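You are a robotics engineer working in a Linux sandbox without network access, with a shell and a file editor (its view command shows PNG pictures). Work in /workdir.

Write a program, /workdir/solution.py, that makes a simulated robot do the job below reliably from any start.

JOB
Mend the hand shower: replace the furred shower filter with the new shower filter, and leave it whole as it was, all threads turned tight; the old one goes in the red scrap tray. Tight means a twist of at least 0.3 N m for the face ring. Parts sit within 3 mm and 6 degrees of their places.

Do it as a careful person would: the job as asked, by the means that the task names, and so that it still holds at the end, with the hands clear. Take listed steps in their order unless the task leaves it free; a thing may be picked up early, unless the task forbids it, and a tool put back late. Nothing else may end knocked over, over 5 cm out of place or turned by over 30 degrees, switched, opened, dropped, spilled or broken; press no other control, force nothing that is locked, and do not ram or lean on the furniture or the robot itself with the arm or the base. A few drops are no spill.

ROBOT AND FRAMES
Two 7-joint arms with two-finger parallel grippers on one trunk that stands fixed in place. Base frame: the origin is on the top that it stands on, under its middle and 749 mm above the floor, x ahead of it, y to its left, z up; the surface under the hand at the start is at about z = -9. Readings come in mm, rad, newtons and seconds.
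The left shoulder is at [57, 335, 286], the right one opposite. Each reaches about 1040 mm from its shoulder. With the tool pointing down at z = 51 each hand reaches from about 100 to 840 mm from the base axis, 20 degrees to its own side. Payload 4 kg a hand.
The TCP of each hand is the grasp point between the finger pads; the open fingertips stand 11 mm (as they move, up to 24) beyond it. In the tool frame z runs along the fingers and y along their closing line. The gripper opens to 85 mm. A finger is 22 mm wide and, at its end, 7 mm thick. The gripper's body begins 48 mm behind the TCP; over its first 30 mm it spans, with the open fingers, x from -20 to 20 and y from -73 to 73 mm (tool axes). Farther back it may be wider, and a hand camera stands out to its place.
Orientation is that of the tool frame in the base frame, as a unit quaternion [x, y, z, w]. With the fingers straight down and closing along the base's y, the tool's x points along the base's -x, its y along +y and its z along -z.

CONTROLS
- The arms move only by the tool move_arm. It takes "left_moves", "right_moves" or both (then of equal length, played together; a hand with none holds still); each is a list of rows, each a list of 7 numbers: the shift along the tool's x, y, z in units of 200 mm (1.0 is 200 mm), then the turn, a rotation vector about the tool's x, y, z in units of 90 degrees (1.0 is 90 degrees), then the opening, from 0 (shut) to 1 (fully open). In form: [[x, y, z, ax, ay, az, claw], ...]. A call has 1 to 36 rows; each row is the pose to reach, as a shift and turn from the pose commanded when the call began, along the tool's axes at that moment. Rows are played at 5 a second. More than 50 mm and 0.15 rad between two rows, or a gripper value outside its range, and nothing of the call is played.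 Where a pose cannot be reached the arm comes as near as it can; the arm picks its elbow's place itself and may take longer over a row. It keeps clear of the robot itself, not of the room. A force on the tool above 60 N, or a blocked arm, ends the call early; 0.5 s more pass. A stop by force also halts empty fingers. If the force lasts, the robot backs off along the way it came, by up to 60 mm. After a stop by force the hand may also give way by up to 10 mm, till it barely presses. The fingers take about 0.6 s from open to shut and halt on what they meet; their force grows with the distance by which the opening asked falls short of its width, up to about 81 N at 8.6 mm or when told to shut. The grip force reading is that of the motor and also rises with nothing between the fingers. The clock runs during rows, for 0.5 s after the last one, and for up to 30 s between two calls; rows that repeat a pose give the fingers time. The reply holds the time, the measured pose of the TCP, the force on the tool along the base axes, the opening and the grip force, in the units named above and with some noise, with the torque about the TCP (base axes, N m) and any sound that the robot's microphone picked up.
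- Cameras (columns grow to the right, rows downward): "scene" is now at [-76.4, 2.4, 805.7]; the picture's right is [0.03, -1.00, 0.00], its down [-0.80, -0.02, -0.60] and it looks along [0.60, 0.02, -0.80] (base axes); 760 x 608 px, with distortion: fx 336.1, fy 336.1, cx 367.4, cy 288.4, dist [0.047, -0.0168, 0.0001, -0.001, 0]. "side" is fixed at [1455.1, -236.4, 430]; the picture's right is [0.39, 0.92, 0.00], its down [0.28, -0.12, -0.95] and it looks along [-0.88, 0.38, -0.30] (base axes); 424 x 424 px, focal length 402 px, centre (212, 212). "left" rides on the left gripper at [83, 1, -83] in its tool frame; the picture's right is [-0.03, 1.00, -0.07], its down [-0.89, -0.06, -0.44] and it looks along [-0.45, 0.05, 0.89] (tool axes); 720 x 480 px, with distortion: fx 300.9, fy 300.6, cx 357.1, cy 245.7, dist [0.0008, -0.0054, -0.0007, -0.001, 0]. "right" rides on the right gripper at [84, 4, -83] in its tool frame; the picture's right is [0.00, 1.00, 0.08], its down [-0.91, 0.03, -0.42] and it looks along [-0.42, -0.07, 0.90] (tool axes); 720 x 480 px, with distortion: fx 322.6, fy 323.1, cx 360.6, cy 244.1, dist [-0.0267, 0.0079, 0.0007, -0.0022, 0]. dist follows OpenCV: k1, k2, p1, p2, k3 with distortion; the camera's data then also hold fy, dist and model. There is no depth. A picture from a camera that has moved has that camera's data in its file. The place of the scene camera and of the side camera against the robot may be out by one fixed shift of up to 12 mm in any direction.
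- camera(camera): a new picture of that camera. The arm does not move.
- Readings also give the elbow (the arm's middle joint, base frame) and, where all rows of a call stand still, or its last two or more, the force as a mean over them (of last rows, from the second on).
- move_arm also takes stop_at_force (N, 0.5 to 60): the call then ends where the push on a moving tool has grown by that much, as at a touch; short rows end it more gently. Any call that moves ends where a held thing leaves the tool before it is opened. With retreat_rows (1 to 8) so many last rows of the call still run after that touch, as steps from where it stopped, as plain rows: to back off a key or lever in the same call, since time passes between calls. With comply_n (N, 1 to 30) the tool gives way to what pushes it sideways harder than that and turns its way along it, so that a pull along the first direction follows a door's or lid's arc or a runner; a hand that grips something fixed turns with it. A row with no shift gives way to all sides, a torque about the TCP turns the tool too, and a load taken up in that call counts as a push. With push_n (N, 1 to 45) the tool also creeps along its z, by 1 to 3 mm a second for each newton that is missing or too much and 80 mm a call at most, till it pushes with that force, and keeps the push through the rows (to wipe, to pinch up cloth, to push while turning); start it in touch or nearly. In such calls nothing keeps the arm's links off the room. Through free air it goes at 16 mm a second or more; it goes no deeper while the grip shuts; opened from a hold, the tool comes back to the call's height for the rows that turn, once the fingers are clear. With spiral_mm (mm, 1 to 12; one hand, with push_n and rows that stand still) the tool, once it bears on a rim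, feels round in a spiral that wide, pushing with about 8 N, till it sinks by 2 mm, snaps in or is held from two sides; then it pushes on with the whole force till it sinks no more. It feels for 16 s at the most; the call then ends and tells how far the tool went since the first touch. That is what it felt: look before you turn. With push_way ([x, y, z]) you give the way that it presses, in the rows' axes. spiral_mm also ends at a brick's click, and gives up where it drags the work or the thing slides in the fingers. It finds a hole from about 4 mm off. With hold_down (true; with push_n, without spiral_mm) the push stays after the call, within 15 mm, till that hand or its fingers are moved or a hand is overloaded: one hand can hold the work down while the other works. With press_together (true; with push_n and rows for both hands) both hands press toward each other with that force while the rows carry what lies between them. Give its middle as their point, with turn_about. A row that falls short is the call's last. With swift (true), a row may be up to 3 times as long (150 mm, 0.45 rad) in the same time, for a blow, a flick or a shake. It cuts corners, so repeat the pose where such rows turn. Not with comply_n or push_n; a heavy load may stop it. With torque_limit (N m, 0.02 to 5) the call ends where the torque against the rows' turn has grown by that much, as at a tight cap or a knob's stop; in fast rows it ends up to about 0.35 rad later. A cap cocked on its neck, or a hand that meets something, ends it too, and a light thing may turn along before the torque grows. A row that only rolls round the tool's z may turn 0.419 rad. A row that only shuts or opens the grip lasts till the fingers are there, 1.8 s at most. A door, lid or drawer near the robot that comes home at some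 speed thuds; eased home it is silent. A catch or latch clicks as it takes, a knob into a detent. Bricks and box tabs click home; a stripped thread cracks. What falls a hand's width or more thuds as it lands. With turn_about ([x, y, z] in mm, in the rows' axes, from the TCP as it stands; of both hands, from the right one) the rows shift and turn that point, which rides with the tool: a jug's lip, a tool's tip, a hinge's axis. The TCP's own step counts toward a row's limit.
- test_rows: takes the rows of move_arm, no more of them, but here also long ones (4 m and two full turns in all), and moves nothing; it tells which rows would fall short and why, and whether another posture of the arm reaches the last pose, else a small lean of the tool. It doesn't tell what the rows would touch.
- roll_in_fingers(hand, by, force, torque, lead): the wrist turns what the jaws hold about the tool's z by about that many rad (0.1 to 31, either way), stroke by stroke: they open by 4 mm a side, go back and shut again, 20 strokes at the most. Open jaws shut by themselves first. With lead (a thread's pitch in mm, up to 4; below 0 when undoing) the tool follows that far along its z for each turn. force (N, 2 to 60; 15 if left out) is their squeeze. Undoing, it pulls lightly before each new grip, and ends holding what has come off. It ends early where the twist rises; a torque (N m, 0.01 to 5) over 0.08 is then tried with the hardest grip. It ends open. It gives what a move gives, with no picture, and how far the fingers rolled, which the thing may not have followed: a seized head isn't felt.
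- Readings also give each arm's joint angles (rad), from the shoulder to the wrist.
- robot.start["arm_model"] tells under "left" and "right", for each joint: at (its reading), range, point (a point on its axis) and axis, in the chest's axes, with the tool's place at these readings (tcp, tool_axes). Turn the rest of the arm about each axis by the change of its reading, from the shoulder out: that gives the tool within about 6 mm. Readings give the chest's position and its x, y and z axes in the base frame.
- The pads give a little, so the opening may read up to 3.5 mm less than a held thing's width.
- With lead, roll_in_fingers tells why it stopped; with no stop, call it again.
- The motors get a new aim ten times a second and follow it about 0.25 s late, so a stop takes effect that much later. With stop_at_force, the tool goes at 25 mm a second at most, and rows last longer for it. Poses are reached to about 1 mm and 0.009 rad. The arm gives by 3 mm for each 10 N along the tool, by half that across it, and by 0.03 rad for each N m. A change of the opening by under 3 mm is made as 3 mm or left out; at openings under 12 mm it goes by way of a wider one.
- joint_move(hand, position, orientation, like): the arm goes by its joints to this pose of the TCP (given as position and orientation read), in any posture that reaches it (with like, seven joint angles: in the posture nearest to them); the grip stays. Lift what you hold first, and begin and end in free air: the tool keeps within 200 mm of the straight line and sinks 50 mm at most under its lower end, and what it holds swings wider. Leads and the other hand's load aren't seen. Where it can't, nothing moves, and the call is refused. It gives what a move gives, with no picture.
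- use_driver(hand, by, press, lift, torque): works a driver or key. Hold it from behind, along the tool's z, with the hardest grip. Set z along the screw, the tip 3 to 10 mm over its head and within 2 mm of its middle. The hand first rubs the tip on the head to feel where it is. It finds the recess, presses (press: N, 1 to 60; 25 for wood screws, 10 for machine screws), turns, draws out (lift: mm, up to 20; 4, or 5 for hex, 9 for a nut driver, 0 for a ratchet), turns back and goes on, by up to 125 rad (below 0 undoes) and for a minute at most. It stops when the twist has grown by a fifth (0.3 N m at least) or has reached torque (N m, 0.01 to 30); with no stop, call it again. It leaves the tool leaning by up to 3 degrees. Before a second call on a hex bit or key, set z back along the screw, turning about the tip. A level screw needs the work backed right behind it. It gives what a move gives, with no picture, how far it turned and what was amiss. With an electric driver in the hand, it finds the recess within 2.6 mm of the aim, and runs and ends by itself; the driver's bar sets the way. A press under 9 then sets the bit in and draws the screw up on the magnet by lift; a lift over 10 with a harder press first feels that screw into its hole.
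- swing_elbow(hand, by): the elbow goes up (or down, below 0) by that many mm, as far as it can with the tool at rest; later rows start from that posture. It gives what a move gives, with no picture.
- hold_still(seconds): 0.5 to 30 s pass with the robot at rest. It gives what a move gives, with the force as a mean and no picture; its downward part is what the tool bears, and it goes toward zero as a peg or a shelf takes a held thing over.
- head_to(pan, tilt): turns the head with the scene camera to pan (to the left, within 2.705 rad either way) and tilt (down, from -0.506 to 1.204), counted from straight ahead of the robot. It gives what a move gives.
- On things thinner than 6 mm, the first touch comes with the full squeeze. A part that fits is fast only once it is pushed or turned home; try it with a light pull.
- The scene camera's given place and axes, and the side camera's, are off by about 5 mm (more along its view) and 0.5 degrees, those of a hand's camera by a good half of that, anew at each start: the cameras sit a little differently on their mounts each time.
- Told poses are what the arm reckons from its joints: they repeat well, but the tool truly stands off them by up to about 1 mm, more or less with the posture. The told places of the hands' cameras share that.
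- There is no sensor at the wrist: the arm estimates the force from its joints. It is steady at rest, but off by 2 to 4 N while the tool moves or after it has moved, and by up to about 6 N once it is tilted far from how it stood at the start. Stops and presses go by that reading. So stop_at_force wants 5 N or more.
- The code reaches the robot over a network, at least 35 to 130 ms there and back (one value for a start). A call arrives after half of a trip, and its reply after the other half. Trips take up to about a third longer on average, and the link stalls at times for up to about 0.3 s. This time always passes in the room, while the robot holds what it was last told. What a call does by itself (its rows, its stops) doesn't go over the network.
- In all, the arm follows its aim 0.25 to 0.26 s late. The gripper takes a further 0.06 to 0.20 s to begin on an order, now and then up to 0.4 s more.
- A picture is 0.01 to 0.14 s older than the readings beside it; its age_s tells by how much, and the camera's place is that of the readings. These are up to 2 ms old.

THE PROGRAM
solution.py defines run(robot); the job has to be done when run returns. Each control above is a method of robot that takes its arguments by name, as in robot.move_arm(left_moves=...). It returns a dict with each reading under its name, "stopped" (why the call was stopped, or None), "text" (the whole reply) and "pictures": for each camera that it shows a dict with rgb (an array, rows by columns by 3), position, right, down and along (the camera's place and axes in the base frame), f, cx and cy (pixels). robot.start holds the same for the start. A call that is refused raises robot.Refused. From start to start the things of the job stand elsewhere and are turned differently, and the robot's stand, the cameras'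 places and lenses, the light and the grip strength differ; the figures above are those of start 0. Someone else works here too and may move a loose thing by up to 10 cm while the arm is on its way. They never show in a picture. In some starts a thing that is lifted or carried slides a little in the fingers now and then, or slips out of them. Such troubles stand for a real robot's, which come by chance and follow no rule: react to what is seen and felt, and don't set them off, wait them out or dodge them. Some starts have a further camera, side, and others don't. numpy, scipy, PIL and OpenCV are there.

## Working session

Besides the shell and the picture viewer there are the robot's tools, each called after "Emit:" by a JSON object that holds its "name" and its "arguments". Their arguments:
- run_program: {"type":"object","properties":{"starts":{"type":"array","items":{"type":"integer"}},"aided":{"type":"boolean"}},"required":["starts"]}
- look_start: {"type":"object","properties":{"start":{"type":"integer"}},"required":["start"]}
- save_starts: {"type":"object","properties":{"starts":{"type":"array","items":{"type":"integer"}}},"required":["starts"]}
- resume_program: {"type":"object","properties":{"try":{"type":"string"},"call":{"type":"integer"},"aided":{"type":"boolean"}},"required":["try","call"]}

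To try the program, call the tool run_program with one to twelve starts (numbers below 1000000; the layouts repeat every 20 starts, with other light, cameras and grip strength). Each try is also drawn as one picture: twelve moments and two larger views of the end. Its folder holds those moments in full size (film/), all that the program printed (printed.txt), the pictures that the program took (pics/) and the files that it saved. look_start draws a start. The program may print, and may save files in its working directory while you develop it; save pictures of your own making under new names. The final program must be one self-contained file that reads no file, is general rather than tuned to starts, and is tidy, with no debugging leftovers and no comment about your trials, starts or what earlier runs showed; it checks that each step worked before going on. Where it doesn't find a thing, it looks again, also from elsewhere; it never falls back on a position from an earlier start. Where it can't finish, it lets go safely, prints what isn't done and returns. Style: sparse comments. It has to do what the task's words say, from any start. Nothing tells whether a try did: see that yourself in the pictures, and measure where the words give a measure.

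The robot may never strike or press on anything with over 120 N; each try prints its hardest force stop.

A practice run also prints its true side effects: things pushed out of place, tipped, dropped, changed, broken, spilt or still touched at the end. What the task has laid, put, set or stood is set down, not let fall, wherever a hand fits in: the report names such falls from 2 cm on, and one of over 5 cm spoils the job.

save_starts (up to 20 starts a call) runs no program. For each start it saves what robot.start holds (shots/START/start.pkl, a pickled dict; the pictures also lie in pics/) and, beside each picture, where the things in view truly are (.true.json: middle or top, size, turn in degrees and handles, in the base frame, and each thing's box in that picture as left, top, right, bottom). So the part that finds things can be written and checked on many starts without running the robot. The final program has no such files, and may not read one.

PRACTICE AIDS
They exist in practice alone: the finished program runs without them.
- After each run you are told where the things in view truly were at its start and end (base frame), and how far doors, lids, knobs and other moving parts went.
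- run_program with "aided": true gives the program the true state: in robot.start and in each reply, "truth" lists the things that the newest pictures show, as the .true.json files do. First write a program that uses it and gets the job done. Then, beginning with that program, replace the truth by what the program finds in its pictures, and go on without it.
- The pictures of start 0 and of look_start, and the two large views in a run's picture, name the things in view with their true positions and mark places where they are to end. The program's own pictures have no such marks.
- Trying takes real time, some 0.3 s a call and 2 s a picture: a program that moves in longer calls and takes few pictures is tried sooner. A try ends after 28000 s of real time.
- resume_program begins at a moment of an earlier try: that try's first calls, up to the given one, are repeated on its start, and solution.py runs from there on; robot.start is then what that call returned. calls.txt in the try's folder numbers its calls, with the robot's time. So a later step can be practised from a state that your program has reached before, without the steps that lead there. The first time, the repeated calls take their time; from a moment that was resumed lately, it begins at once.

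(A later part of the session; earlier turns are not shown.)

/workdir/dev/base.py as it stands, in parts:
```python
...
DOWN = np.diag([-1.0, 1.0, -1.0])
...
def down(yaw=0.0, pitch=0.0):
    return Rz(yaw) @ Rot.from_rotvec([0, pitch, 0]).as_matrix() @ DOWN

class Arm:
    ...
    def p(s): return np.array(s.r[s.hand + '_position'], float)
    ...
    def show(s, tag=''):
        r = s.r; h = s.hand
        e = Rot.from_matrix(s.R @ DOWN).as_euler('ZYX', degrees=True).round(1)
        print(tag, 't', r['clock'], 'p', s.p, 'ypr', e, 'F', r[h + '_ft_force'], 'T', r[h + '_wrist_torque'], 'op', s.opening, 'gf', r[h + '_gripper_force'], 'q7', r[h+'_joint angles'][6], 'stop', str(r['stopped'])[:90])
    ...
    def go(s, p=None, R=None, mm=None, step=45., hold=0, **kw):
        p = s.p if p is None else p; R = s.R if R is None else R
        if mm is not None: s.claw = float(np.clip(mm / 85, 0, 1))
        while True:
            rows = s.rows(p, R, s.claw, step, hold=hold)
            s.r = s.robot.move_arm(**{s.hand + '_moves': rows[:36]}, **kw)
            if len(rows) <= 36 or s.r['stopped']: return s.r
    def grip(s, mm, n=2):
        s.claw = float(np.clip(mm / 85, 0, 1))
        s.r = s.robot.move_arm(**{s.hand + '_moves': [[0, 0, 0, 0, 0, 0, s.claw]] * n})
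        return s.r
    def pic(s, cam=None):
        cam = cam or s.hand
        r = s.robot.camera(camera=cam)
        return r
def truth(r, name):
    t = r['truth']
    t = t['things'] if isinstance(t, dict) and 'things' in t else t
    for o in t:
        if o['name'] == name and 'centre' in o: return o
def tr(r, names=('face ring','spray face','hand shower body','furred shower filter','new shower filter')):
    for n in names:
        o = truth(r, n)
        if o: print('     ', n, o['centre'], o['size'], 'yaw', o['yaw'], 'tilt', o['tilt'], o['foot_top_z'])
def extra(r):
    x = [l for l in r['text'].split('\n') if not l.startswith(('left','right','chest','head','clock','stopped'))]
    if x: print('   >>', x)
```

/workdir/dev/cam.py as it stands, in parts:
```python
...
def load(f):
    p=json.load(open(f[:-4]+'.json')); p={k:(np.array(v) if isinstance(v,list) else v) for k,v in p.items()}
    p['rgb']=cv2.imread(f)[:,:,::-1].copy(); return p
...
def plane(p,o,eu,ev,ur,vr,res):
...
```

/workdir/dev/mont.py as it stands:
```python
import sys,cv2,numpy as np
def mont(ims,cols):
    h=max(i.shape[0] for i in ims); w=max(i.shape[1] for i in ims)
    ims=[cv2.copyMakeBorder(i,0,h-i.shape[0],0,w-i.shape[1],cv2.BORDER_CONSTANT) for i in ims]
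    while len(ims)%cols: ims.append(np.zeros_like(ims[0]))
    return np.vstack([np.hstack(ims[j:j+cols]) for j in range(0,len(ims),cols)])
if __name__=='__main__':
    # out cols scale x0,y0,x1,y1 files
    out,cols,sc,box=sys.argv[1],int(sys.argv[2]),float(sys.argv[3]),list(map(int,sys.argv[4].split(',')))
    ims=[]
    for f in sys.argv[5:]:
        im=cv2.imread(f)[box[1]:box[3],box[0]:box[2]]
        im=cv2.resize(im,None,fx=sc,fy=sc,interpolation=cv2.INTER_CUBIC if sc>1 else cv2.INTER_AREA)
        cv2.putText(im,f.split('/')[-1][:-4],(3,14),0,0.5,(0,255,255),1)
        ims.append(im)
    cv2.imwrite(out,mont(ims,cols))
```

Emit:
{"name": "resume_program", "arguments": {"try": "004_start0", "call": 76, "aided": true}}

```text
start 0: the program ran to its end; ended at 212 s after 27 calls; force stops 0; side effects: wj shower body is still touched; wj shower furred is still touched; picture: runs/007_start0/film.png
truly, at the start (base frame, mm): new shower filter middle [373.0, 60.0, 9.0], turned 153.0 degrees; spray face middle [515.0, 8.0, 49.0], turned 7.0 degrees; face ring middle [515.0, 8.0, 41.0], turned 7.0 degrees; red scrap tray top [736.0, 142.0, 3.0], turned -30.0 degrees; bin liner roll middle [448.0, 354.0, 76.0], turned 131.0 degrees; hand shower body middle [586.0, 17.0, 25.0], turned 7.0 degrees; shower repair board middle [538.0, 48.0, 12.0], turned 7.0 degrees; shampoo dispenser bottle middle [234.0, -332.0, 56.0], turned -19.0 degrees; red scrap tray middle [736.0, 142.0, 10.0], turned -30.0 degrees; hand shower leaflet middle [814.0, 365.0, 124.0], turned 9.0 degrees
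truly, at the end (base frame, mm): new shower filter middle [373.0, 60.0, 9.0], turned 153.0 degrees; spray face middle [439.0, 20.0, 7.0], turned 8.0 degrees; face ring middle [419.0, -59.0, 6.0], turned 7.0 degrees; furred shower filter middle [515.0, 8.0, 52.0], turned 8.0 degrees; red scrap tray top [736.0, 142.0, 3.0], turned -30.0 degrees; hand shower body middle [586.0, 17.0, 25.0], turned 7.0 degrees; shower repair board middle [538.0, 48.0, 12.0], turned 7.0 degrees; red scrap tray middle [736.0, 142.0, 10.0], turned -30.0 degrees; bin liner roll middle [448.0, 354.0, 76.0], turned 131.0 degrees; hand shower leaflet middle [814.0, 365.0, 124.0], turned 9.0 degrees; shampoo dispenser bottle middle [234.0, -332.0, 56.0], turned -19.0 degrees
op None
      furred shower filter [515.0, 7.0, 42.0] [27.0, 27.0, 20.0] yaw 8.0 tilt 0 [32.0, 52.0]
      hand shower body [586.0, 17.0, 25.0] [197.0, 54.0, 32.0] yaw 7.0 tilt 0 [10.0, 41.0]
[396.9, 287.0, 535.0] [0.145, 0.942, -0.339, 1.424, -0.152, 0.623, -0.335]
every row is in reach
a t 192.8 p [514.7   6.7 100.7] ypr [ 7.6  0.  -0.1] F [-0.6, -0.3, 0.1] T [0.08, -0.01, -0.02] op 44.8 gf 0.1 q7 2.257 stop None
old grip t 197.3 p [514.6   7.9  67.7] ypr [ 7.7  0.  -0.1] F [1.4, -0.3, 1.2] T [0.16, 0.24, 0.05] op 27.6 gf 35.1 q7 2.236 stop None
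lift t 198.9 p [514.6   7.7  69. ] ypr [ 7.7  0.  -0.1] F [1.3, 0.0, 0.7] T [0.26, 0.17, 0.07] op 27.6 gf 35.1 q7 2.236 stop None
      L [0.1, -0.5, -0.1] [603.5, 27.4, 41.8]
lift t 200.3 p [514.7   7.7  69.6] ypr [ 7.7  0.  -0.1] F [0.9, -0.1, 0.3] T [0.19, 0.05, 0.0] op 27.6 gf 35.7 q7 2.238 stop None
      L [0.0, -0.7, 0.2] [603.6, 27.4, 41.8]
lift t 201.7 p [514.5   7.6  70.6] ypr [ 7.7  0.  -0.1] F [0.8, 0.0, 0.0] T [0.2, 0.15, 0.01] op 27.6 gf 35.2 q7 2.238 stop None
      L [-0.4, -0.6, 0.3] [603.6, 27.4, 41.8]
lift t 203.1 p [514.8   7.7  71.7] ypr [ 7.7  0.  -0.1] F [0.7, 0.2, 0.0] T [0.11, 0.1, 0.06] op 27.6 gf 34.5 q7 2.238 stop None
      L [0.0, 0.3, 2.5] [603.5, 27.4, 41.8]
lift t 204.4 p [514.7   7.7  72.5] ypr [ 7.7  0.  -0.1] F [0.3, 0.3, 0.1] T [0.0, 0.06, 0.04] op 27.6 gf 35.3 q7 2.239 stop None
      L [-0.2, -0.3, 0.3] [603.6, 27.4, 41.8]
lift t 205.8 p [514.6   7.9  73.5] ypr [ 7.7  0.  -0.1] F [0.0, 0.0, -0.4] T [0.08, -0.01, -0.04] op 27.6 gf 35.2 q7 2.239 stop None
      L [-0.3, -0.4, 0.3] [603.6, 27.4, 41.8]
lift t 207.2 p [514.4   8.   74.3] ypr [ 7.7  0.  -0.1] F [0.3, 0.1, -0.2] T [0.13, 0.07, 0.12] op 27.6 gf 35.3 q7 2.239 stop None
      L [0.5, -0.7, 0.2] [603.6, 27.4, 41.8]
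lift t 208.6 p [514.4   7.9  75.5] ypr [ 7.7  0.  -0.1] F [0.4, 0.1, -0.7] T [0.3, 0.06, 0.01] op 27.6 gf 35.2 q7 2.239 stop None
      L [-1.0, -0.3, 0.5] [603.6, 27.4, 41.8]
lift t 210.0 p [514.5   7.9  76.5] ypr [ 7.7  0.  -0.1] F [0.6, -0.3, -0.3] T [0.28, 0.03, -0.05] op 27.6 gf 35.7 q7 2.241 stop None
      L [-0.3, 0.6, 1.0] [603.6, 27.4, 41.8]
lift t 211.4 p [514.3   7.9  77.3] ypr [ 7.7  0.  -0.1] F [0.7, -0.3, -0.6] T [0.25, 0.06, -0.06] op 27.6 gf 34.5 q7 2.241 stop None
      L [-0.8, -1.1, 0.5] [603.5, 27.5, 41.8]
      furred shower filter [515.0, 8.0, 52.0] [27.0, 27.0, 20.0] yaw 8.0 tilt 0 [41.0, 62.0]
      hand shower body [585.0, 17.0, 25.0] [197.0, 54.0, 32.0] yaw 7.0 tilt 0 [10.0, 41.0]
```

```bash
cd /workdir; d=$(ls -d runs/* | tail -1); cut -c1-220 $d/printed.txt | head -7; python3 dev/mont.py v/a.png 2 0.8 0,0,720,480 $d/pics/*.png
```

```text
b t 182.2 p [560.6 109.4 301. ] ypr [126.3   0.3  -0. ] F [-0.1, -0.2, 0.8] T [0.08, 0.01, -0.08] op 85.3 gf 0.0 q7 0.34 stop None
b t 184.6 p [592.2 109.2 233.2] ypr [-172.6    0.2   22.7] F [-0.3, -0.1, 1.4] T [0.25, -0.12, -0.14] op 32.3 gf 0.0 q7 -0.33 stop None
b at t 188.9 p [603.8  27.3  41.9] ypr [-172.6    0.2   23.2] F [0.0, -0.2, -0.1] T [0.13, 0.04, -0.25] op 32.3 gf 0.1 q7 -0.335 stop None
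b grip t 190.4 p [603.6  27.4  41.8] ypr [-172.6    0.2   23.2] F [0.0, -0.6, 0.2] T [0.2, 0.06, -0.24] op 20.4 gf 46.9 q7 -0.335 stop None
      furred shower filter [515.0, 7.0, 42.0] [27.0, 27.0, 20.0] yaw 8.0 tilt 0 [32.0, 52.0]
      hand shower body [586.0, 17.0, 25.0] [197.0, 54.0, 32.0] yaw 7.0 tilt 0 [10.0, 41.0]
[396.9, 287.0, 535.0] [0.145, 0.942, -0.339, 1.424, -0.152, 0.623, -0.335]
```

View /workdir/v/a.png

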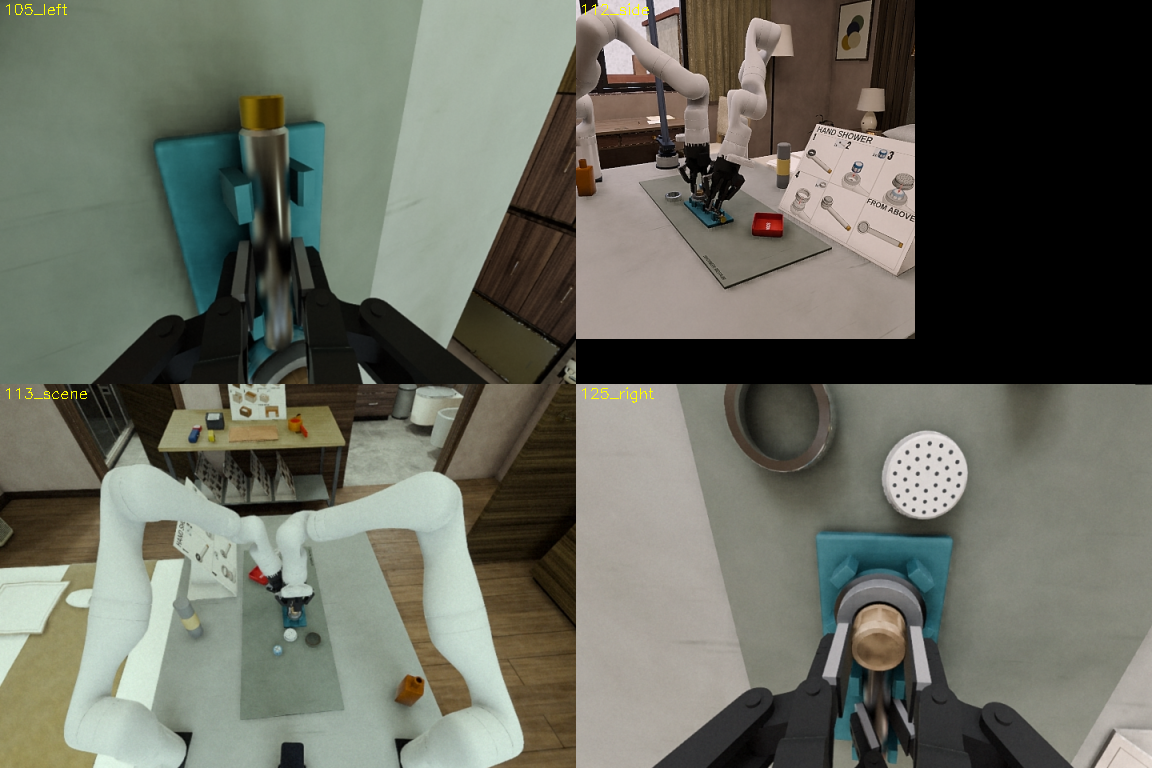

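```bash
cd /workdir; tail -1 runs/007_start0/calls.txt; cat > dev/e6.py <<'EOF'
def run(robot):
    a = Arm(robot, 'right'); a.claw = 22/85
    b = Arm(robot, 'left')
    c = np.array([515, 7.6, 0]); y=np.radians(7.6); D=down(y)
    F=('furred shower filter',); N=('new shower filter','hand shower body')
    a.go(c+[0,0,100]); a.go([450,-120,150], down())
    b.r=a.r; b.grip(32); b.go(b.p-230*b.R[:,2]); b.go([400,300,320], down(2.2))
    a.r=b.r
    t = np.array([736,142,0.])
    d = t[:2]-[57,-335]; d/=np.linalg.norm(d)
    R = Rot.from_rotvec(0.35*np.array([d[1],-d[0],0])).as_matrix()@down()
    a.go(t+[0,0,80]-26*R[:,2],R); a.pic()
    a.go(t+[0,0,5]-26*R[:,2],R, step=4, stop_at_force=6); a.show('in tray'); a.grip(36); a.go(a.p-60*R[:,2]); tr(a.pic(),F)
    a.go(c+[0,0,120], D, mm=50); a.go(c+[0,0,70], D); a.pic(); a.go(c+[60,0,90], D); a.pic()
    n = np.array([373,60,0.])
    a.go(n+[0,0,100], D); a.go(n+[0,0,34], D, step=10); a.go(n+[0,0,34], D); a.grip(22,3); a.show('new grip')
    a.go(n+[0,0,100], D)
    a.go(c+[0,0,100], D); a.go(c+[0,0,82], D); a.go(c+[0,0,82], D); a.show('pre');  tr(a.pic(),N)
    a.go(c+[0,0,60], D, step=2, stop_at_force=10); a.show('ins'); extra(a.r); tr(a.pic(),N)
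    a.grip(56); a.go(c+[0,0,100],D); tr(a.pic(),N)
    f=np.array([439.3,20.3,0]); S=('spray face',)
    a.go(f+[0,0,100],D); a.go(f+[0,0,28],D,step=10); a.go(f+[0,0,28],D); a.grip(36,3); a.go(f+[0,0,100],D); a.go(c+[0,0,100],D); a.go(c+[0,0,86],D); a.go(c+[0,0,86],D); tr(a.pic(),S)
    a.go(c+[0,0,60], D, step=2, stop_at_force=8); a.show('face'); extra(a.r); a.grip(70); a.go(c+[0,0,100],D); tr(a.pic(),S)
    f=np.array([419.3,-59.3,0]); S=('spray face','face ring')
    a.go(f+[0,0,100],D); a.go(f+[0,0,22],D,step=10); a.go(f+[0,0,22],D); a.grip(46,3); a.go(f+[0,0,100],D); a.go(c+[0,0,100],D); a.go(c+[0,0,86],D); a.go(c+[0,0,86],D); tr(a.pic(),S)
    a.go(c+[0,0,55], D, step=2, stop_at_force=6); a.show('ring'); extra(a.r); tr(a.pic(),S)
EOF
cat dev/base.py dev/e6.py > solution.py
```

```text
103 211.5 s camera
```

Emit:
{"name": "resume_program", "arguments": {"try": "007_start0", "call": 103, "aided": true}}

```text
start 0: the program ran to its end; ended at 280 s after 54 calls; force stops 0; side effects: wj shower ring is still touched; picture: runs/008_start0/film.png
truly, at the start (base frame, mm): new shower filter middle [373.0, 60.0, 9.0], turned 153.0 degrees; spray face middle [515.0, 8.0, 49.0], turned 7.0 degrees; face ring middle [515.0, 8.0, 41.0], turned 7.0 degrees; red scrap tray top [736.0, 142.0, 3.0], turned -30.0 degrees; bin liner roll middle [448.0, 354.0, 76.0], turned 131.0 degrees; hand shower body middle [586.0, 17.0, 25.0], turned 7.0 degrees; shower repair board middle [538.0, 48.0, 12.0], turned 7.0 degrees; shampoo dispenser bottle middle [234.0, -332.0, 56.0], turned -19.0 degrees; red scrap tray middle [736.0, 142.0, 10.0], turned -30.0 degrees; hand shower leaflet middle [814.0, 365.0, 124.0], turned 9.0 degrees
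truly, at the end (base frame, mm): new shower filter middle [516.0, 8.0, 42.0], turned 153.0 degrees; spray face middle [436.0, 78.0, 7.0], turned -6.0 degrees; face ring middle [515.0, 8.0, 44.0], turned 7.0 degrees; furred shower filter middle [737.0, 145.0, 13.0], turned 17.0 degrees; red scrap tray top [736.0, 142.0, 3.0], turned -30.0 degrees; hand shower body middle [586.0, 17.0, 25.0], turned 7.0 degrees; shower repair board middle [538.0, 48.0, 12.0], turned 7.0 degrees; bin liner roll middle [448.0, 354.0, 76.0], turned 131.0 degrees; red scrap tray middle [736.0, 142.0, 10.0], turned -30.0 degrees; shampoo dispenser bottle middle [234.0, -332.0, 56.0], turned -19.0 degrees
in tray t 228.4 p [729.3 136.2  41.1] ypr [ -1.7 -16.5  11.9] F [-0.7, -1.0, 1.7] T [0.35, 0.02, 0.05] op 27.6 gf 35.0 q7 2.361 stop stopped in row 19 (right hand): the force on the tool changed by as much as was asked; the
      furred shower filter [737.0, 145.0, 13.0] [27.0, 27.0, 20.0] yaw 17.0 tilt 0 [3.0, 23.0]
new grip t 240.9 p [372.7  59.3  34.5] ypr [7.5 0.1 0. ] F [-0.4, 0.1, 1.5] T [0.17, -0.09, 0.21] op 27.2 gf 31.2 q7 1.897 stop None
pre t 245.5 p [515.5   7.5  81.6] ypr [7.6 0.3 0.1] F [-0.9, -0.9, 1.8] T [0.23, -0.02, 0.08] op 27.2 gf 37.8 q7 2.251 stop None
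      new shower filter [516.0, 8.0, 56.0] [27.0, 27.0, 20.0] yaw 153.0 tilt 0 [45.0, 66.0]
      hand shower body [585.0, 17.0, 25.0] [197.0, 54.0, 32.0] yaw 7.0 tilt 0 [10.0, 41.0]
ins t 248.5 p [514.8   7.9  68.1] ypr [7.6 0.1 0.1] F [-0.2, -0.2, 3.1] T [0.13, 0.02, 0.07] op 27.2 gf 37.5 q7 2.239 stop stopped in row 11 (right hand): the force on the tool changed by as much as was asked; the
      new shower filter [515.0, 8.0, 42.0] [27.0, 27.0, 20.0] yaw 153.0 tilt 0 [32.0, 52.0]
      hand shower body [586.0, 17.0, 25.0] [197.0, 54.0, 32.0] yaw 7.0 tilt 0 [10.0, 41.0]
      new shower filter [515.0, 8.0, 42.0] [27.0, 27.0, 20.0] yaw 153.0 tilt 0 [32.0, 52.0]
      hand shower body [586.0, 17.0, 25.0] [197.0, 54.0, 32.0] yaw 7.0 tilt 0 [10.0, 41.0]
      spray face [436.0, 78.0, 7.0] [47.0, 46.0, 16.0] yaw -6.0 tilt 0 [-2.0, 15.0]
face t 264.1 p [514.5   7.9  64.1] ypr [7.6 0.3 0.3] F [-1.8, -0.7, 2.5] T [0.22, -0.21, 0.09] op 36.0 gf 0.0 q7 2.234 stop stopped in row 13 (right hand): the force on the tool changed by as much as was asked; the
      spray face [436.0, 78.0, 7.0] [47.0, 46.0, 16.0] yaw -6.0 tilt 0 [-2.0, 15.0]
      spray face [436.0, 78.0, 7.0] [47.0, 46.0, 16.0] yaw -6.0 tilt 0 [-2.0, 15.0]
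      face ring [514.0, 7.0, 70.0] [54.0, 54.0, 16.0] yaw 7.0 tilt 0 [62.0, 78.0]
ring t 280.3 p [515.8   8.2  60.3] ypr [ 7.5 -0.1 -0.2] F [-0.7, 0.3, 1.0] T [0.16, -0.33, 0.22] op 53.6 gf 55.4 q7 2.211 stop stopped in row 16 (right hand): the force on the tool changed by as much as was asked; the
      spray face [436.0, 78.0, 7.0] [47.0, 46.0, 16.0] yaw -6.0 tilt 0 [-2.0, 15.0]
      face ring [515.0, 8.0, 44.0] [54.0, 54.0, 16.0] yaw 7.0 tilt 0 [36.0, 53.0]
```

```bash
cd /workdir; d=$(ls -d runs/* | tail -1); python3 dev/mont.py v/a.png 4 1.3 220,140,500,420 $d/pics/*.png
```

```text
(no output)
```

View /workdir/v/a.png

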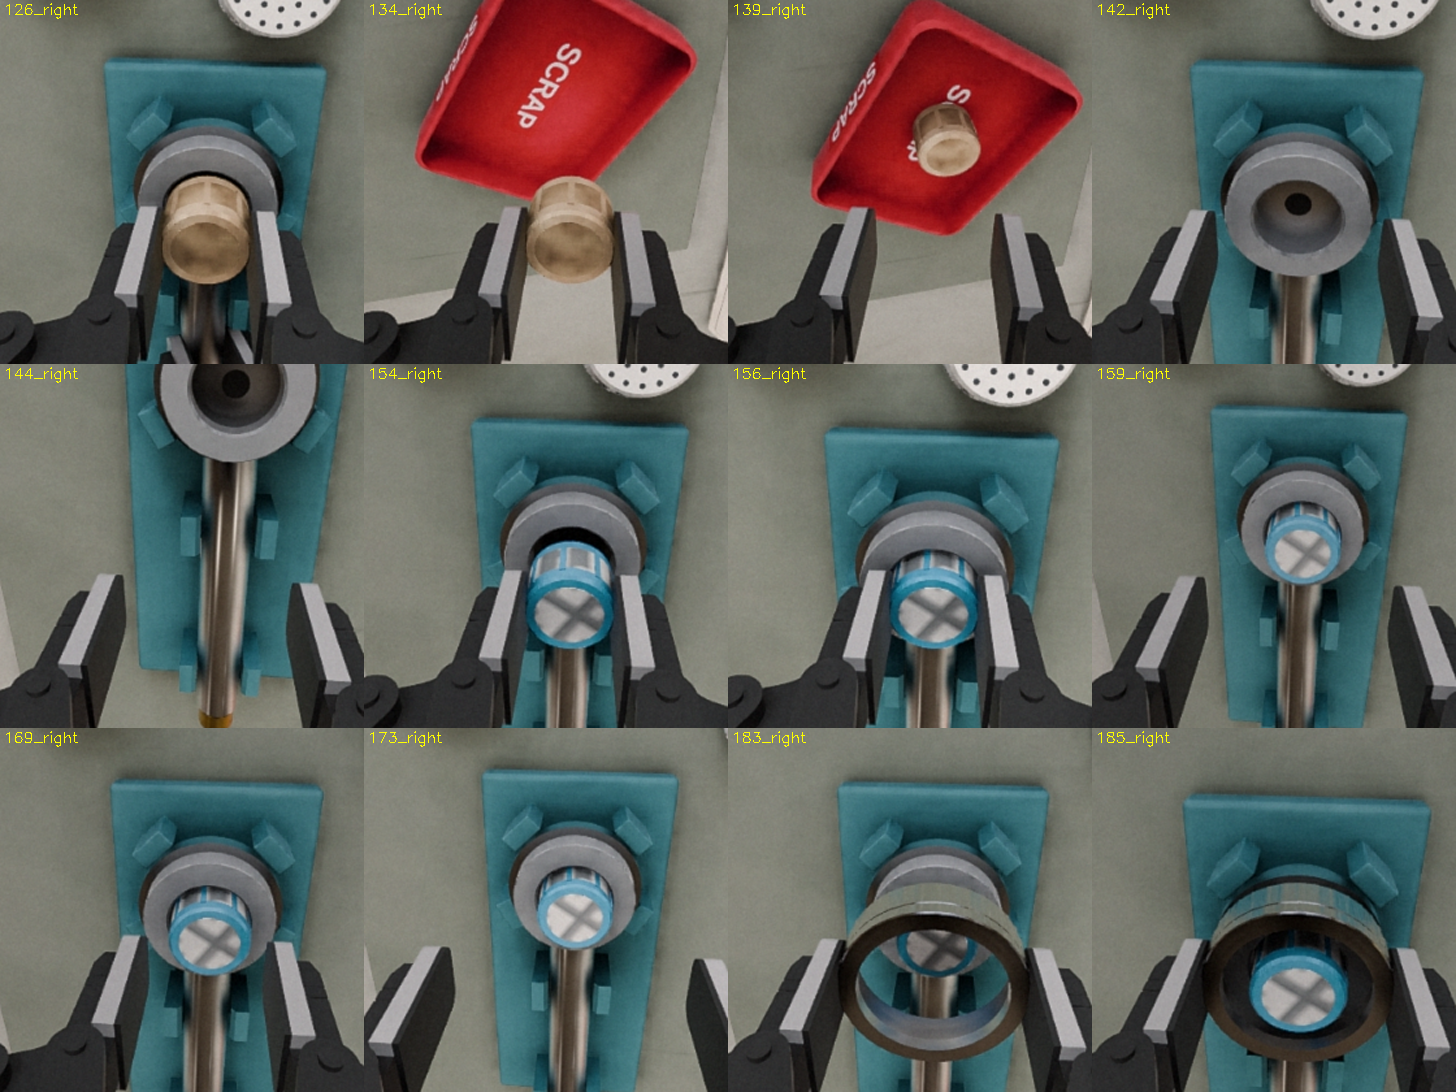

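```bash
cd /workdir; tail -14 runs/008_start0/calls.txt | head -4; cat > dev/e7.py <<'EOF'
def run(robot):
    a = Arm(robot, 'right'); a.claw = 70/85
    c = np.array([515.3, 7.6, 0]); y=np.radians(7.6); D=down(y); S=('spray face',)
    f=np.array([436,78,0]); E=down(np.radians(-6))
    a.go(f+[0,0,100],E); a.go(f+[0,0,28],E,step=10); a.go(f+[0,0,28],E); tr(a.pic(),S); a.grip(36,3); a.go(f+[0,0,100],D); a.go(c+[0,0,100],D); a.go(c+[0,0,86],D); a.go(c+[0,0,86],D); tr(a.pic(),S)
    a.go(c+[0,0,60], D, step=2, stop_at_force=8); a.show('face'); extra(a.r); a.grip(70); a.go(c+[0,0,100],D); tr(a.pic(),S)
    f=np.array([419.3,-59.3,0]); S=('spray face','face ring')
    a.go(f+[0,0,100],D); a.go(f+[0,0,22],D,step=10); a.go(f+[0,0,22],D); a.grip(46,3); a.go(f+[0,0,100],D); a.go(c+[0,0,100],D); a.go(c+[0,0,86],D); a.go(c+[0,0,86],D); tr(a.pic(),S)
    a.go(c+[0,0,55], D, step=2, stop_at_force=6); a.show('ring'); extra(a.r); tr(a.pic(),S)
    z=a.p[2]-0.6
    for stroke in range(5):
        yy=y
        for k in range(6):
            yy-=np.pi/6; z-=1.5/12
            a.go(c+[0,0,z],down(yy),hold=2,torque_limit=0.35); print('  yaw %.0f'%np.degrees(yy), a.p, a.F, a.r['right_wrist_torque'], a.r['stopped']); extra(a.r)
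            if a.r['stopped']: a.show(); tr(a.pic(),S); return
        tr(a.pic(),S)
        a.grip(66); a.go(c+[0,0,z],down(yy+1.6)); a.go(c+[0,0,z],D); a.go(c+[0,0,z],D); a.grip(44)
EOF
cat dev/base.py dev/e7.py > solution.py
```

```text
144 265.5 s move_arm
145 266.3 s move_arm
146 266.4 s camera
147 267.7 s move_arm
```

Emit:
{"name": "resume_program", "arguments": {"try": "008_start0", "call": 145, "aided": true}}

```text
start 0: the program ran to its end; ended at 387 s after 77 calls; force stops 0; side effects: wj shower ring is still touched; picture: runs/009_start0/film.png
truly, at the start (base frame, mm): new shower filter middle [373.0, 60.0, 9.0], turned 153.0 degrees; spray face middle [515.0, 8.0, 49.0], turned 7.0 degrees; face ring middle [515.0, 8.0, 41.0], turned 7.0 degrees; red scrap tray top [736.0, 142.0, 3.0], turned -30.0 degrees; bin liner roll middle [448.0, 354.0, 76.0], turned 131.0 degrees; hand shower body middle [586.0, 17.0, 25.0], turned 7.0 degrees; shower repair board middle [538.0, 48.0, 12.0], turned 7.0 degrees; shampoo dispenser bottle middle [234.0, -332.0, 56.0], turned -19.0 degrees; red scrap tray middle [736.0, 142.0, 10.0], turned -30.0 degrees; hand shower leaflet middle [814.0, 365.0, 124.0], turned 9.0 degrees
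truly, at the end (base frame, mm): spray face middle [515.0, 8.0, 49.0], turned 35.0 degrees; face ring middle [515.0, 9.0, 41.0], turned -66.0 degrees; furred shower filter middle [737.0, 145.0, 13.0], turned 17.0 degrees; red scrap tray top [736.0, 141.0, 3.0], turned -30.0 degrees; hand shower body middle [586.0, 17.0, 25.0], turned 7.0 degrees; shower repair board middle [538.0, 48.0, 12.0], turned 7.0 degrees; bin liner roll middle [448.0, 354.0, 76.0], turned 131.0 degrees; red scrap tray middle [736.0, 141.0, 10.0], turned -30.0 degrees; shampoo dispenser bottle middle [234.0, -332.0, 56.0], turned -19.0 degrees
[39.0, 55.0]
  yaw -22 [514.8   7.9  62.3] [-0.6  3.   0.4] [0.13, 0.0, 0.14] None
  yaw -52 [515.5   8.5  62.1] [-2.8  1.3  0.8] [0.35, 0.03, 0.09] None
  yaw -82 [515.2   8.   62.2] [-2.6  2.7  0.1] [0.46, -0.04, 0.15] None
  yaw -112 [515.2   8.   61.9] [-2.3  5.1  0.5] [0.13, -0.05, 0.09] None
  yaw -142 [515.4   8.   62.4] [-2.7  3.4  0.2] [0.44, -0.08, 0.09] None
  yaw -172 [515.6   7.6  62.3] [-0.4  5.1  1.1] [0.22, -0.16, 0.23] None
      spray face [515.0, 7.0, 50.0] [47.0, 46.0, 16.0] yaw 37.0 tilt 0 [42.0, 59.0]
      face ring [515.0, 7.0, 44.0] [54.0, 54.0, 16.0] yaw 7.0 tilt 1 [36.0, 52.0]
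  yaw -22 [515.4   7.7  62.6] [-1.2 -1.2  3.8] [0.14, -0.03, -0.03] None
  yaw -52 [515.1   7.6  62.4] [0.5 1.5 5. ] [0.07, 0.24, 0.11] None
  yaw -82 [515.3   7.7  62.2] [-1.3  0.9  5.4] [0.11, -0.15, 0.08] None
  yaw -112 [515.2   7.9  61.9] [-1.6 -1.4  6.9] [0.42, 0.18, 0.07] None
  yaw -142 [515.6   7.9  61.8] [-1.6  1.2  5.4] [0.15, 0.13, 0.08] None
  yaw -172 [515.7   8.1  61.6] [-1.5 -1.5  7.9] [0.42, -0.06, 0.11] None
      spray face [516.0, 8.0, 49.0] [47.0, 46.0, 16.0] yaw 36.0 tilt 0 [41.0, 58.0]
      face ring [516.0, 8.0, 42.0] [54.0, 54.0, 16.0] yaw -172.0 tilt 0 [34.0, 50.0]
  yaw -22 [515.5   8.2  61.4] [-1.5  2.6  2.7] [0.21, -0.46, 0.11] None
  yaw -52 [515.4   8.2  61.3] [-2.1  3.4  1.6] [0.18, -0.49, 0.16] None
  yaw -82 [515.4   8.1  61.6] [-2.4  2.4  2.9] [0.46, -0.68, 0.23] None
  yaw -112 [515.7   7.5  61.1] [-1.8  2.7  4. ] [0.41, -0.67, 0.18] None
  yaw -142 [515.9   7.5  60.5] [1.2 1.1 4.8] [0.47, -0.4, 0.11] None
  yaw -172 [516.    7.   60.4] [-0.5  3.   3.8] [0.12, -0.41, 0.08] None
      spray face [515.0, 7.0, 49.0] [47.0, 46.0, 16.0] yaw 36.0 tilt 1 [41.0, 58.0]
      face ring [515.0, 7.0, 42.0] [54.0, 54.0, 16.0] yaw 8.0 tilt 1 [33.0, 50.0]
  yaw -22 [516.1   8.   60.6] [-0.8  0.3  1.3] [0.18, -0.31, 0.12] None
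  yaw -52 [514.8   8.4  60.1] [0.3 2.3 3. ] [0.22, 0.01, 0.32] None
  yaw -82 [514.6   8.2  60. ] [0.9 1.4 0.5] [0.1, 0.14, 0.3] stopped in row 3 (right hand): the torque grew by the amount asked; the commanded pose is now the measured one
 t 386.6 p [514.6   8.2  60. ] ypr [-66.2   0.    0. ] F [0.9, 1.4, 0.5] T [0.1, 0.14, 0.3] op 53.6 gf 64.9 q7 1.077 stop stopped in row 3 (right hand): the torque grew by the amount asked; the commanded pose is 
      spray face [515.0, 8.0, 49.0] [47.0, 46.0, 16.0] yaw 35.0 tilt 0 [41.0, 57.0]
      face ring [515.0, 9.0, 41.0] [54.0, 54.0, 16.0] yaw -66.0 tilt 0 [33.0, 49.0]
```

```bash
cd /workdir; d=$(ls -d runs/* | tail -1); cut -c1-150 $d/printed.txt | head -16
```

```text
      spray face [432.0, 73.0, 7.0] [47.0, 46.0, 16.0] yaw 24.0 tilt 0 [-2.0, 15.0]
      spray face [511.0, 7.0, 65.0] [47.0, 46.0, 16.0] yaw 39.0 tilt 0 [56.0, 73.0]
face t 280.4 p [516.    7.7  81.8] ypr [ 7.6 -0.4  0.3] F [1.0, -0.6, 1.1] T [0.28, 0.03, 0.09] op 41.6 gf 36.4 q7 2.232 stop stopped in row 7 (right 
      spray face [511.0, 8.0, 56.0] [47.0, 46.0, 16.0] yaw 40.0 tilt 18 [38.0, 73.0]
      spray face [511.0, 8.0, 56.0] [47.0, 46.0, 16.0] yaw 40.0 tilt 18 [38.0, 73.0]
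      face ring [516.0, 7.0, 71.0] [54.0, 54.0, 16.0] yaw 7.0 tilt 0 [63.0, 78.0]
ring t 295.9 p [515.6   7.7  64. ] ypr [7.3 0.  0. ] F [-2.4, 1.1, 0.8] T [-0.12, -0.39, 0.14] op 53.6 gf 55.9 q7 2.21 stop stopped in row 14 (right h
      spray face [515.0, 8.0, 49.0] [47.0, 46.0, 16.0] yaw 38.0 tilt 0 [41.0, 57.0]
      face ring [515.0, 8.0, 48.0] [54.0, 54.0, 16.0] yaw 7.0 tilt 0 [40.0, 56.0]
  yaw -22 [515.2   7.5  63.5] [-0.1 -0.5  0.7] [0.34, -0.12, 0.17] None
  yaw -52 [514.8   7.8  63.1] [-0.5  0.  -0.9] [0.16, -0.19, -0.08] None
  yaw -82 [515.6   7.2  62.6] [-0.4  0.6 -0.7] [0.14, -0.18, 0.0] None
  yaw -112 [515.2   7.7  63. ] [-0.1  0.2 -0.3] [0.21, -0.1, -0.05] None
  yaw -142 [516.    7.7  62.8] [0.3 0.2 0.9] [0.09, -0.01, 0.02] None
  yaw -172 [514.3   7.7  63. ] [0.  1.2 1. ] [-0.13, 0.09, 0.02] None
      spray face [515.0, 8.0, 49.0] [47.0, 46.0, 16.0] yaw 36.0 tilt 0 [41.0, 57.0]
```

```bash
cd /workdir; d=$(ls -d runs/* | tail -1); cut -c1-150 $d/printed.txt | sed -n 16,18p; tail -2 $d/calls.txt; cat > dev/e8.py <<'EOF'
def run(robot):
    a = Arm(robot, 'right'); a.claw = 0
    c = np.array([515.3, 7.6, 60.3]); S=('face ring','hand shower body')
    a.grip(66); a.go(c-[0,0,3],down(-1.0)); a.go(c-[0,0,3],down(-1.1)); a.r=robot.hold_still(seconds=0.5); a.show('free'); a.grip(0)
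    for k in range(40):
        a.r=robot.move_arm(right_moves=[[0,0,0,0,0,0.03/1.5708,0]]*4)
        r=a.r; o=truth(r,'face ring')
        print('yaw %.1f'%Rot.from_matrix(a.R @ DOWN).as_euler('ZYX', degrees=True)[0], a.F, r['right_wrist_torque'], r['stopped'], o['yaw'], o['centre'], truth(r,'hand shower body')['yaw']); extra(r)
    tr(a.pic(),S)
EOF
cat dev/base.py dev/e8.py > solution.py
```

```text
      spray face [515.0, 8.0, 49.0] [47.0, 46.0, 16.0] yaw 36.0 tilt 0 [41.0, 57.0]
      face ring [515.0, 8.0, 47.0] [54.0, 54.0, 16.0] yaw -173.0 tilt 0 [39.0, 55.0]
  yaw -22 [514.8   7.9  62.3] [-0.6  3.   0.4] [0.13, 0.0, 0.14] None
221 386.6 s move_arm
222 386.7 s camera
```

Emit:
{"name": "resume_program", "arguments": {"try": "009_start0", "call": 222, "aided": true}}

```text
start 0: the program ran to its end; ended at 448 s after 46 calls; force stops 0; side effects: wj shower ring is still touched; picture: runs/010_start0/film.png
truly, at the start (base frame, mm): new shower filter middle [373.0, 60.0, 9.0], turned 153.0 degrees; spray face middle [515.0, 8.0, 49.0], turned 7.0 degrees; face ring middle [515.0, 8.0, 41.0], turned 7.0 degrees; red scrap tray top [736.0, 142.0, 3.0], turned -30.0 degrees; bin liner roll middle [448.0, 354.0, 76.0], turned 131.0 degrees; hand shower body middle [586.0, 17.0, 25.0], turned 7.0 degrees; shower repair board middle [538.0, 48.0, 12.0], turned 7.0 degrees; shampoo dispenser bottle middle [234.0, -332.0, 56.0], turned -19.0 degrees; red scrap tray middle [736.0, 142.0, 10.0], turned -30.0 degrees; hand shower leaflet middle [814.0, 365.0, 124.0], turned 9.0 degrees
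truly, at the end (base frame, mm): new shower filter middle [516.0, 10.0, 42.0], turned 152.0 degrees; spray face middle [515.0, 9.0, 49.0], turned 35.0 degrees; face ring middle [515.0, 9.0, 41.0], turned -67.0 degrees; furred shower filter middle [737.0, 145.0, 13.0], turned 17.0 degrees; red scrap tray top [737.0, 141.0, 3.0], turned -31.0 degrees; hand shower body middle [586.0, 17.0, 25.0], turned 6.0 degrees; shower repair board middle [539.0, 48.0, 12.0], turned 7.0 degrees; bin liner roll middle [448.0, 354.0, 76.0], turned 131.0 degrees; red scrap tray middle [737.0, 141.0, 10.0], turned -31.0 degrees; shampoo dispenser bottle middle [234.0, -332.0, 56.0], turned -19.0 degrees
.7 -0.8] [-0.1, -0.08, 3.22] None -66.0 [515.0, 9.0, 41.0] 6.0
yaw -79.3 [-2.  -2.3 -0.9] [0.04, -0.08, 3.44] None -67.0 [515.0, 9.0, 41.0] 6.0
yaw -80.3 [-1.8 -2.3 -1.4] [0.12, -0.08, 3.83] None -67.0 [515.0, 9.0, 41.0] 6.0
yaw -82.1 [-1.4 -0.3 -1.3] [0.14, 0.05, 3.94] None -67.0 [515.0, 9.0, 41.0] 6.0
yaw -84.7 [-3.5 -0.2 -0.6] [0.23, -0.13, 3.56] None -67.0 [515.0, 9.0, 41.0] 6.0
yaw -86.4 [-3.9 -1.   0.1] [0.19, -0.08, 3.55] None -67.0 [515.0, 9.0, 41.0] 6.0
yaw -88.3 [-4.3 -2.9  0.6] [0.15, -0.04, 3.38] None -66.0 [515.0, 9.0, 41.0] 6.0
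yaw -90.2 [-4.5 -3.6  0.9] [0.29, -0.12, 3.24] None -67.0 [515.0, 9.0, 41.0] 6.0
yaw -92.6 [-5.7 -2.9  1.2] [0.11, -0.15, 2.95] None -66.0 [515.0, 9.0, 41.0] 6.0
yaw -94.6 [-4.8 -2.3  1.8] [0.2, -0.09, 2.88] None -66.0 [515.0, 9.0, 41.0] 6.0
yaw -97.1 [-5.9 -3.3  2.5] [0.41, -0.13, 2.49] None -66.0 [515.0, 9.0, 41.0] 6.0
yaw -98.4 [-5.6 -3.3  2.7] [0.35, -0.19, 2.66] None -66.0 [515.0, 9.0, 41.0] 6.0
yaw -99.7 [-4.8 -3.   2.5] [0.29, -0.19, 2.89] None -66.0 [515.0, 9.0, 41.0] 6.0
yaw -100.8 [-3.7 -2.   2. ] [0.24, 0.06, 3.2] None -67.0 [515.0, 9.0, 41.0] 6.0
yaw -101.9 [-4.1 -2.4  1.1] [0.23, -0.15, 3.34] None -67.0 [515.0, 9.0, 41.0] 6.0
yaw -103.1 [-3.4 -2.7  0.7] [0.3, -0.18, 3.69] None -67.0 [515.0, 9.0, 41.0] 6.0
yaw -104.5 [-2.6 -1.9  0. ] [0.24, -0.04, 3.95] None -67.0 [515.0, 9.0, 41.0] 6.0
yaw -106.8 [-3.1 -1.7  0.1] [0.33, 0.01, 3.74] None -67.0 [515.0, 9.0, 41.0] 6.0
yaw -108.7 [-3.5 -1.5  0.3] [0.25, 0.09, 3.56] None -67.0 [515.0, 9.0, 41.0] 6.0
yaw -110.5 [-5.1 -2.   1.5] [0.29, -0.1, 3.38] None -67.0 [515.0, 9.0, 41.0] 6.0
yaw -112.8 [-4.5 -2.1  1.5] [0.1, 0.27, 3.19] None -67.0 [515.0, 9.0, 41.0] 6.0
yaw -114.7 [-3.6 -0.8  1.2] [0.08, 0.3, 3.02] None -66.0 [515.0, 9.0, 41.0] 6.0
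yaw -116.9 [-3.8 -1.7  2.1] [0.09, 0.36, 2.78] None -66.0 [515.0, 9.0, 41.0] 6.0
yaw -119.3 [-4.5 -0.7  1. ] [0.15, 0.14, 2.42] None -66.0 [515.0, 9.0, 41.0] 6.0
yaw -120.7 [-5.5 -1.   1.2] [0.21, -0.2, 2.56] None -66.0 [515.0, 9.0, 41.0] 6.0
yaw -122.0 [-4.8 -0.3  1.3] [0.14, 0.18, 2.9] None -66.0 [515.0, 9.0, 41.0] 6.0
yaw -123.2 [-4.6 -0.3  1.4] [0.19, 0.0, 3.16] None -67.0 [515.0, 9.0, 41.0] 6.0
yaw -124.3 [-3.9 -0.6  1.5] [0.24, 0.13, 3.45] None -67.0 [515.0, 9.0, 41.0] 6.0
yaw -125.5 [-2.4 -0.8  1.1] [0.22, 0.01, 3.79] None -67.0 [515.0, 9.0, 41.0] 6.0
      face ring [515.0, 9.0, 41.0] [54.0, 54.0, 16.0] yaw -67.0 tilt 0 [33.0, 49.0]
      hand shower body [586.0, 17.0, 25.0] [197.0, 54.0, 32.0] yaw 6.0 tilt 0 [9.0, 42.0]
```

```bash
cd /workdir; d=$(ls -d runs/* | tail -1); cut -c1-150 $d/printed.txt | head -12
```

```text
free t 390.9 p [515.4   8.   57.5] ypr [-62.8  -0.1  -0.1] F [0.0, 0.2, 0.1] T [0.06, 0.04, 0.09] op 66.4 gf 0.1 q7 1.126 stop None
yaw -63.5 [ 0.1 -0.4  0.1] [0.08, 0.01, 0.69] None -66.0 [515.0, 9.0, 41.0] 7.0
yaw -63.6 [ 0.2 -0.7  0.2] [0.09, 0.02, 1.64] None -66.0 [515.0, 9.0, 41.0] 6.0
yaw -63.8 [ 0.5 -1.1  0.1] [0.09, 0.01, 2.5] None -66.0 [515.0, 9.0, 41.0] 6.0
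yaw -64.0 [-1.7 -2.3  0.7] [0.09, 0.01, 3.34] None -66.0 [515.0, 9.0, 41.0] 6.0
yaw -65.8 [ 0.4 -2.5  0.2] [0.24, -0.03, 3.33] None -66.0 [515.0, 9.0, 41.0] 6.0
yaw -68.0 [-2.6 -1.1 -0.6] [0.09, -0.21, 3.15] None -66.0 [515.0, 9.0, 41.0] 6.0
yaw -69.8 [-2.6 -2.  -0.4] [0.24, -0.03, 2.81] None -66.0 [515.0, 9.0, 41.0] 6.0
yaw -72.3 [-1.4 -2.3 -0.3] [0.1, -0.04, 2.75] None -66.0 [515.0, 9.0, 41.0] 6.0
yaw -74.4 [-2.3 -1.7 -0.5] [0.1, -0.04, 2.47] None -66.0 [515.0, 9.0, 41.0] 6.0
yaw -75.6 [-2.8 -2.  -0.3] [-0.01, -0.1, 2.66] None -66.0 [515.0, 9.0, 41.0] 6.0
yaw -76.9 [-2.6 -1.4 -0.8] [-0.03, -0.06, 2.95] None -66.0 [515.0, 9.0, 41.0] 6.0
```

```bash
cd /workdir; python3 -c "
import json,numpy as np
rows=[]
for i in range(20):
    seen={}
    for c in ['scene','left','right','side']:
        for o in json.load(open(f'shots/{i}/pics/000_{c}.true.json'))['things']:
            if 'centre' in o: seen.setdefault(o['name'],o)
    s=seen['shower repair board']['size'][0]/768
    t=seen['shower repair board']['foot_top_z'][0]
    f,r,n,b=[seen[k] for k in ('spray face','face ring','new shower filter','hand shower body')]
    top=f['foot_top_z'][1]
    rows.append([(v-top)/s for v in [t]+n['foot_top_z']+b['foot_top_z']+r['foot_top_z']+f['foot_top_z']+[seen['shower repair board']['foot_top_z'][1]]]+[v/s for v in (n['size'][0],n['size'][2],r['size'][0],r['size'][2],f['size'][0],f['size'][2])])
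print('table, newfoot,newtop, bodyfoot,bodytop, ringfoot,ringtop, facefoot,facetop, posts | sizes');print(np.mean(rows,0).round(2))
"
python3 -c "
import sys,glob; sys.path.insert(0,'dev')
from cam import *; from mont import mont
X=[1,0,0];Y=[0,1,0];w=(-35,35)
L=[('runs/002_start0/pics/017_right.png',[373,62,18.7]),('runs/004_start0/pics/059_right.png',[419,-57,14]),('runs/008_start0/pics/142_right.png',[515,10,41.2]),('runs/004_start0/pics/089_right.png',[515,10,52.2]),('runs/008_start0/pics/183_right.png',[515,10,78]),('runs/002_start0/pics/004_right.png',[515,10,49])]
cv2.imwrite('v/a.png',mont([plane(load(f),o,X,Y,w,w,0.18) for f,o in L],3))
"
```

```text
table, newfoot,newtop, bodyfoot,bodytop, ringfoot,ringtop, facefoot,facetop, posts | sizes
[-68.52 -60.78 -39.7  -49.09 -16.63 -24.77  -8.49 -16.63   0.   -24.27
  28.42  21.17  55.64  16.43  48.44  16.58]
```

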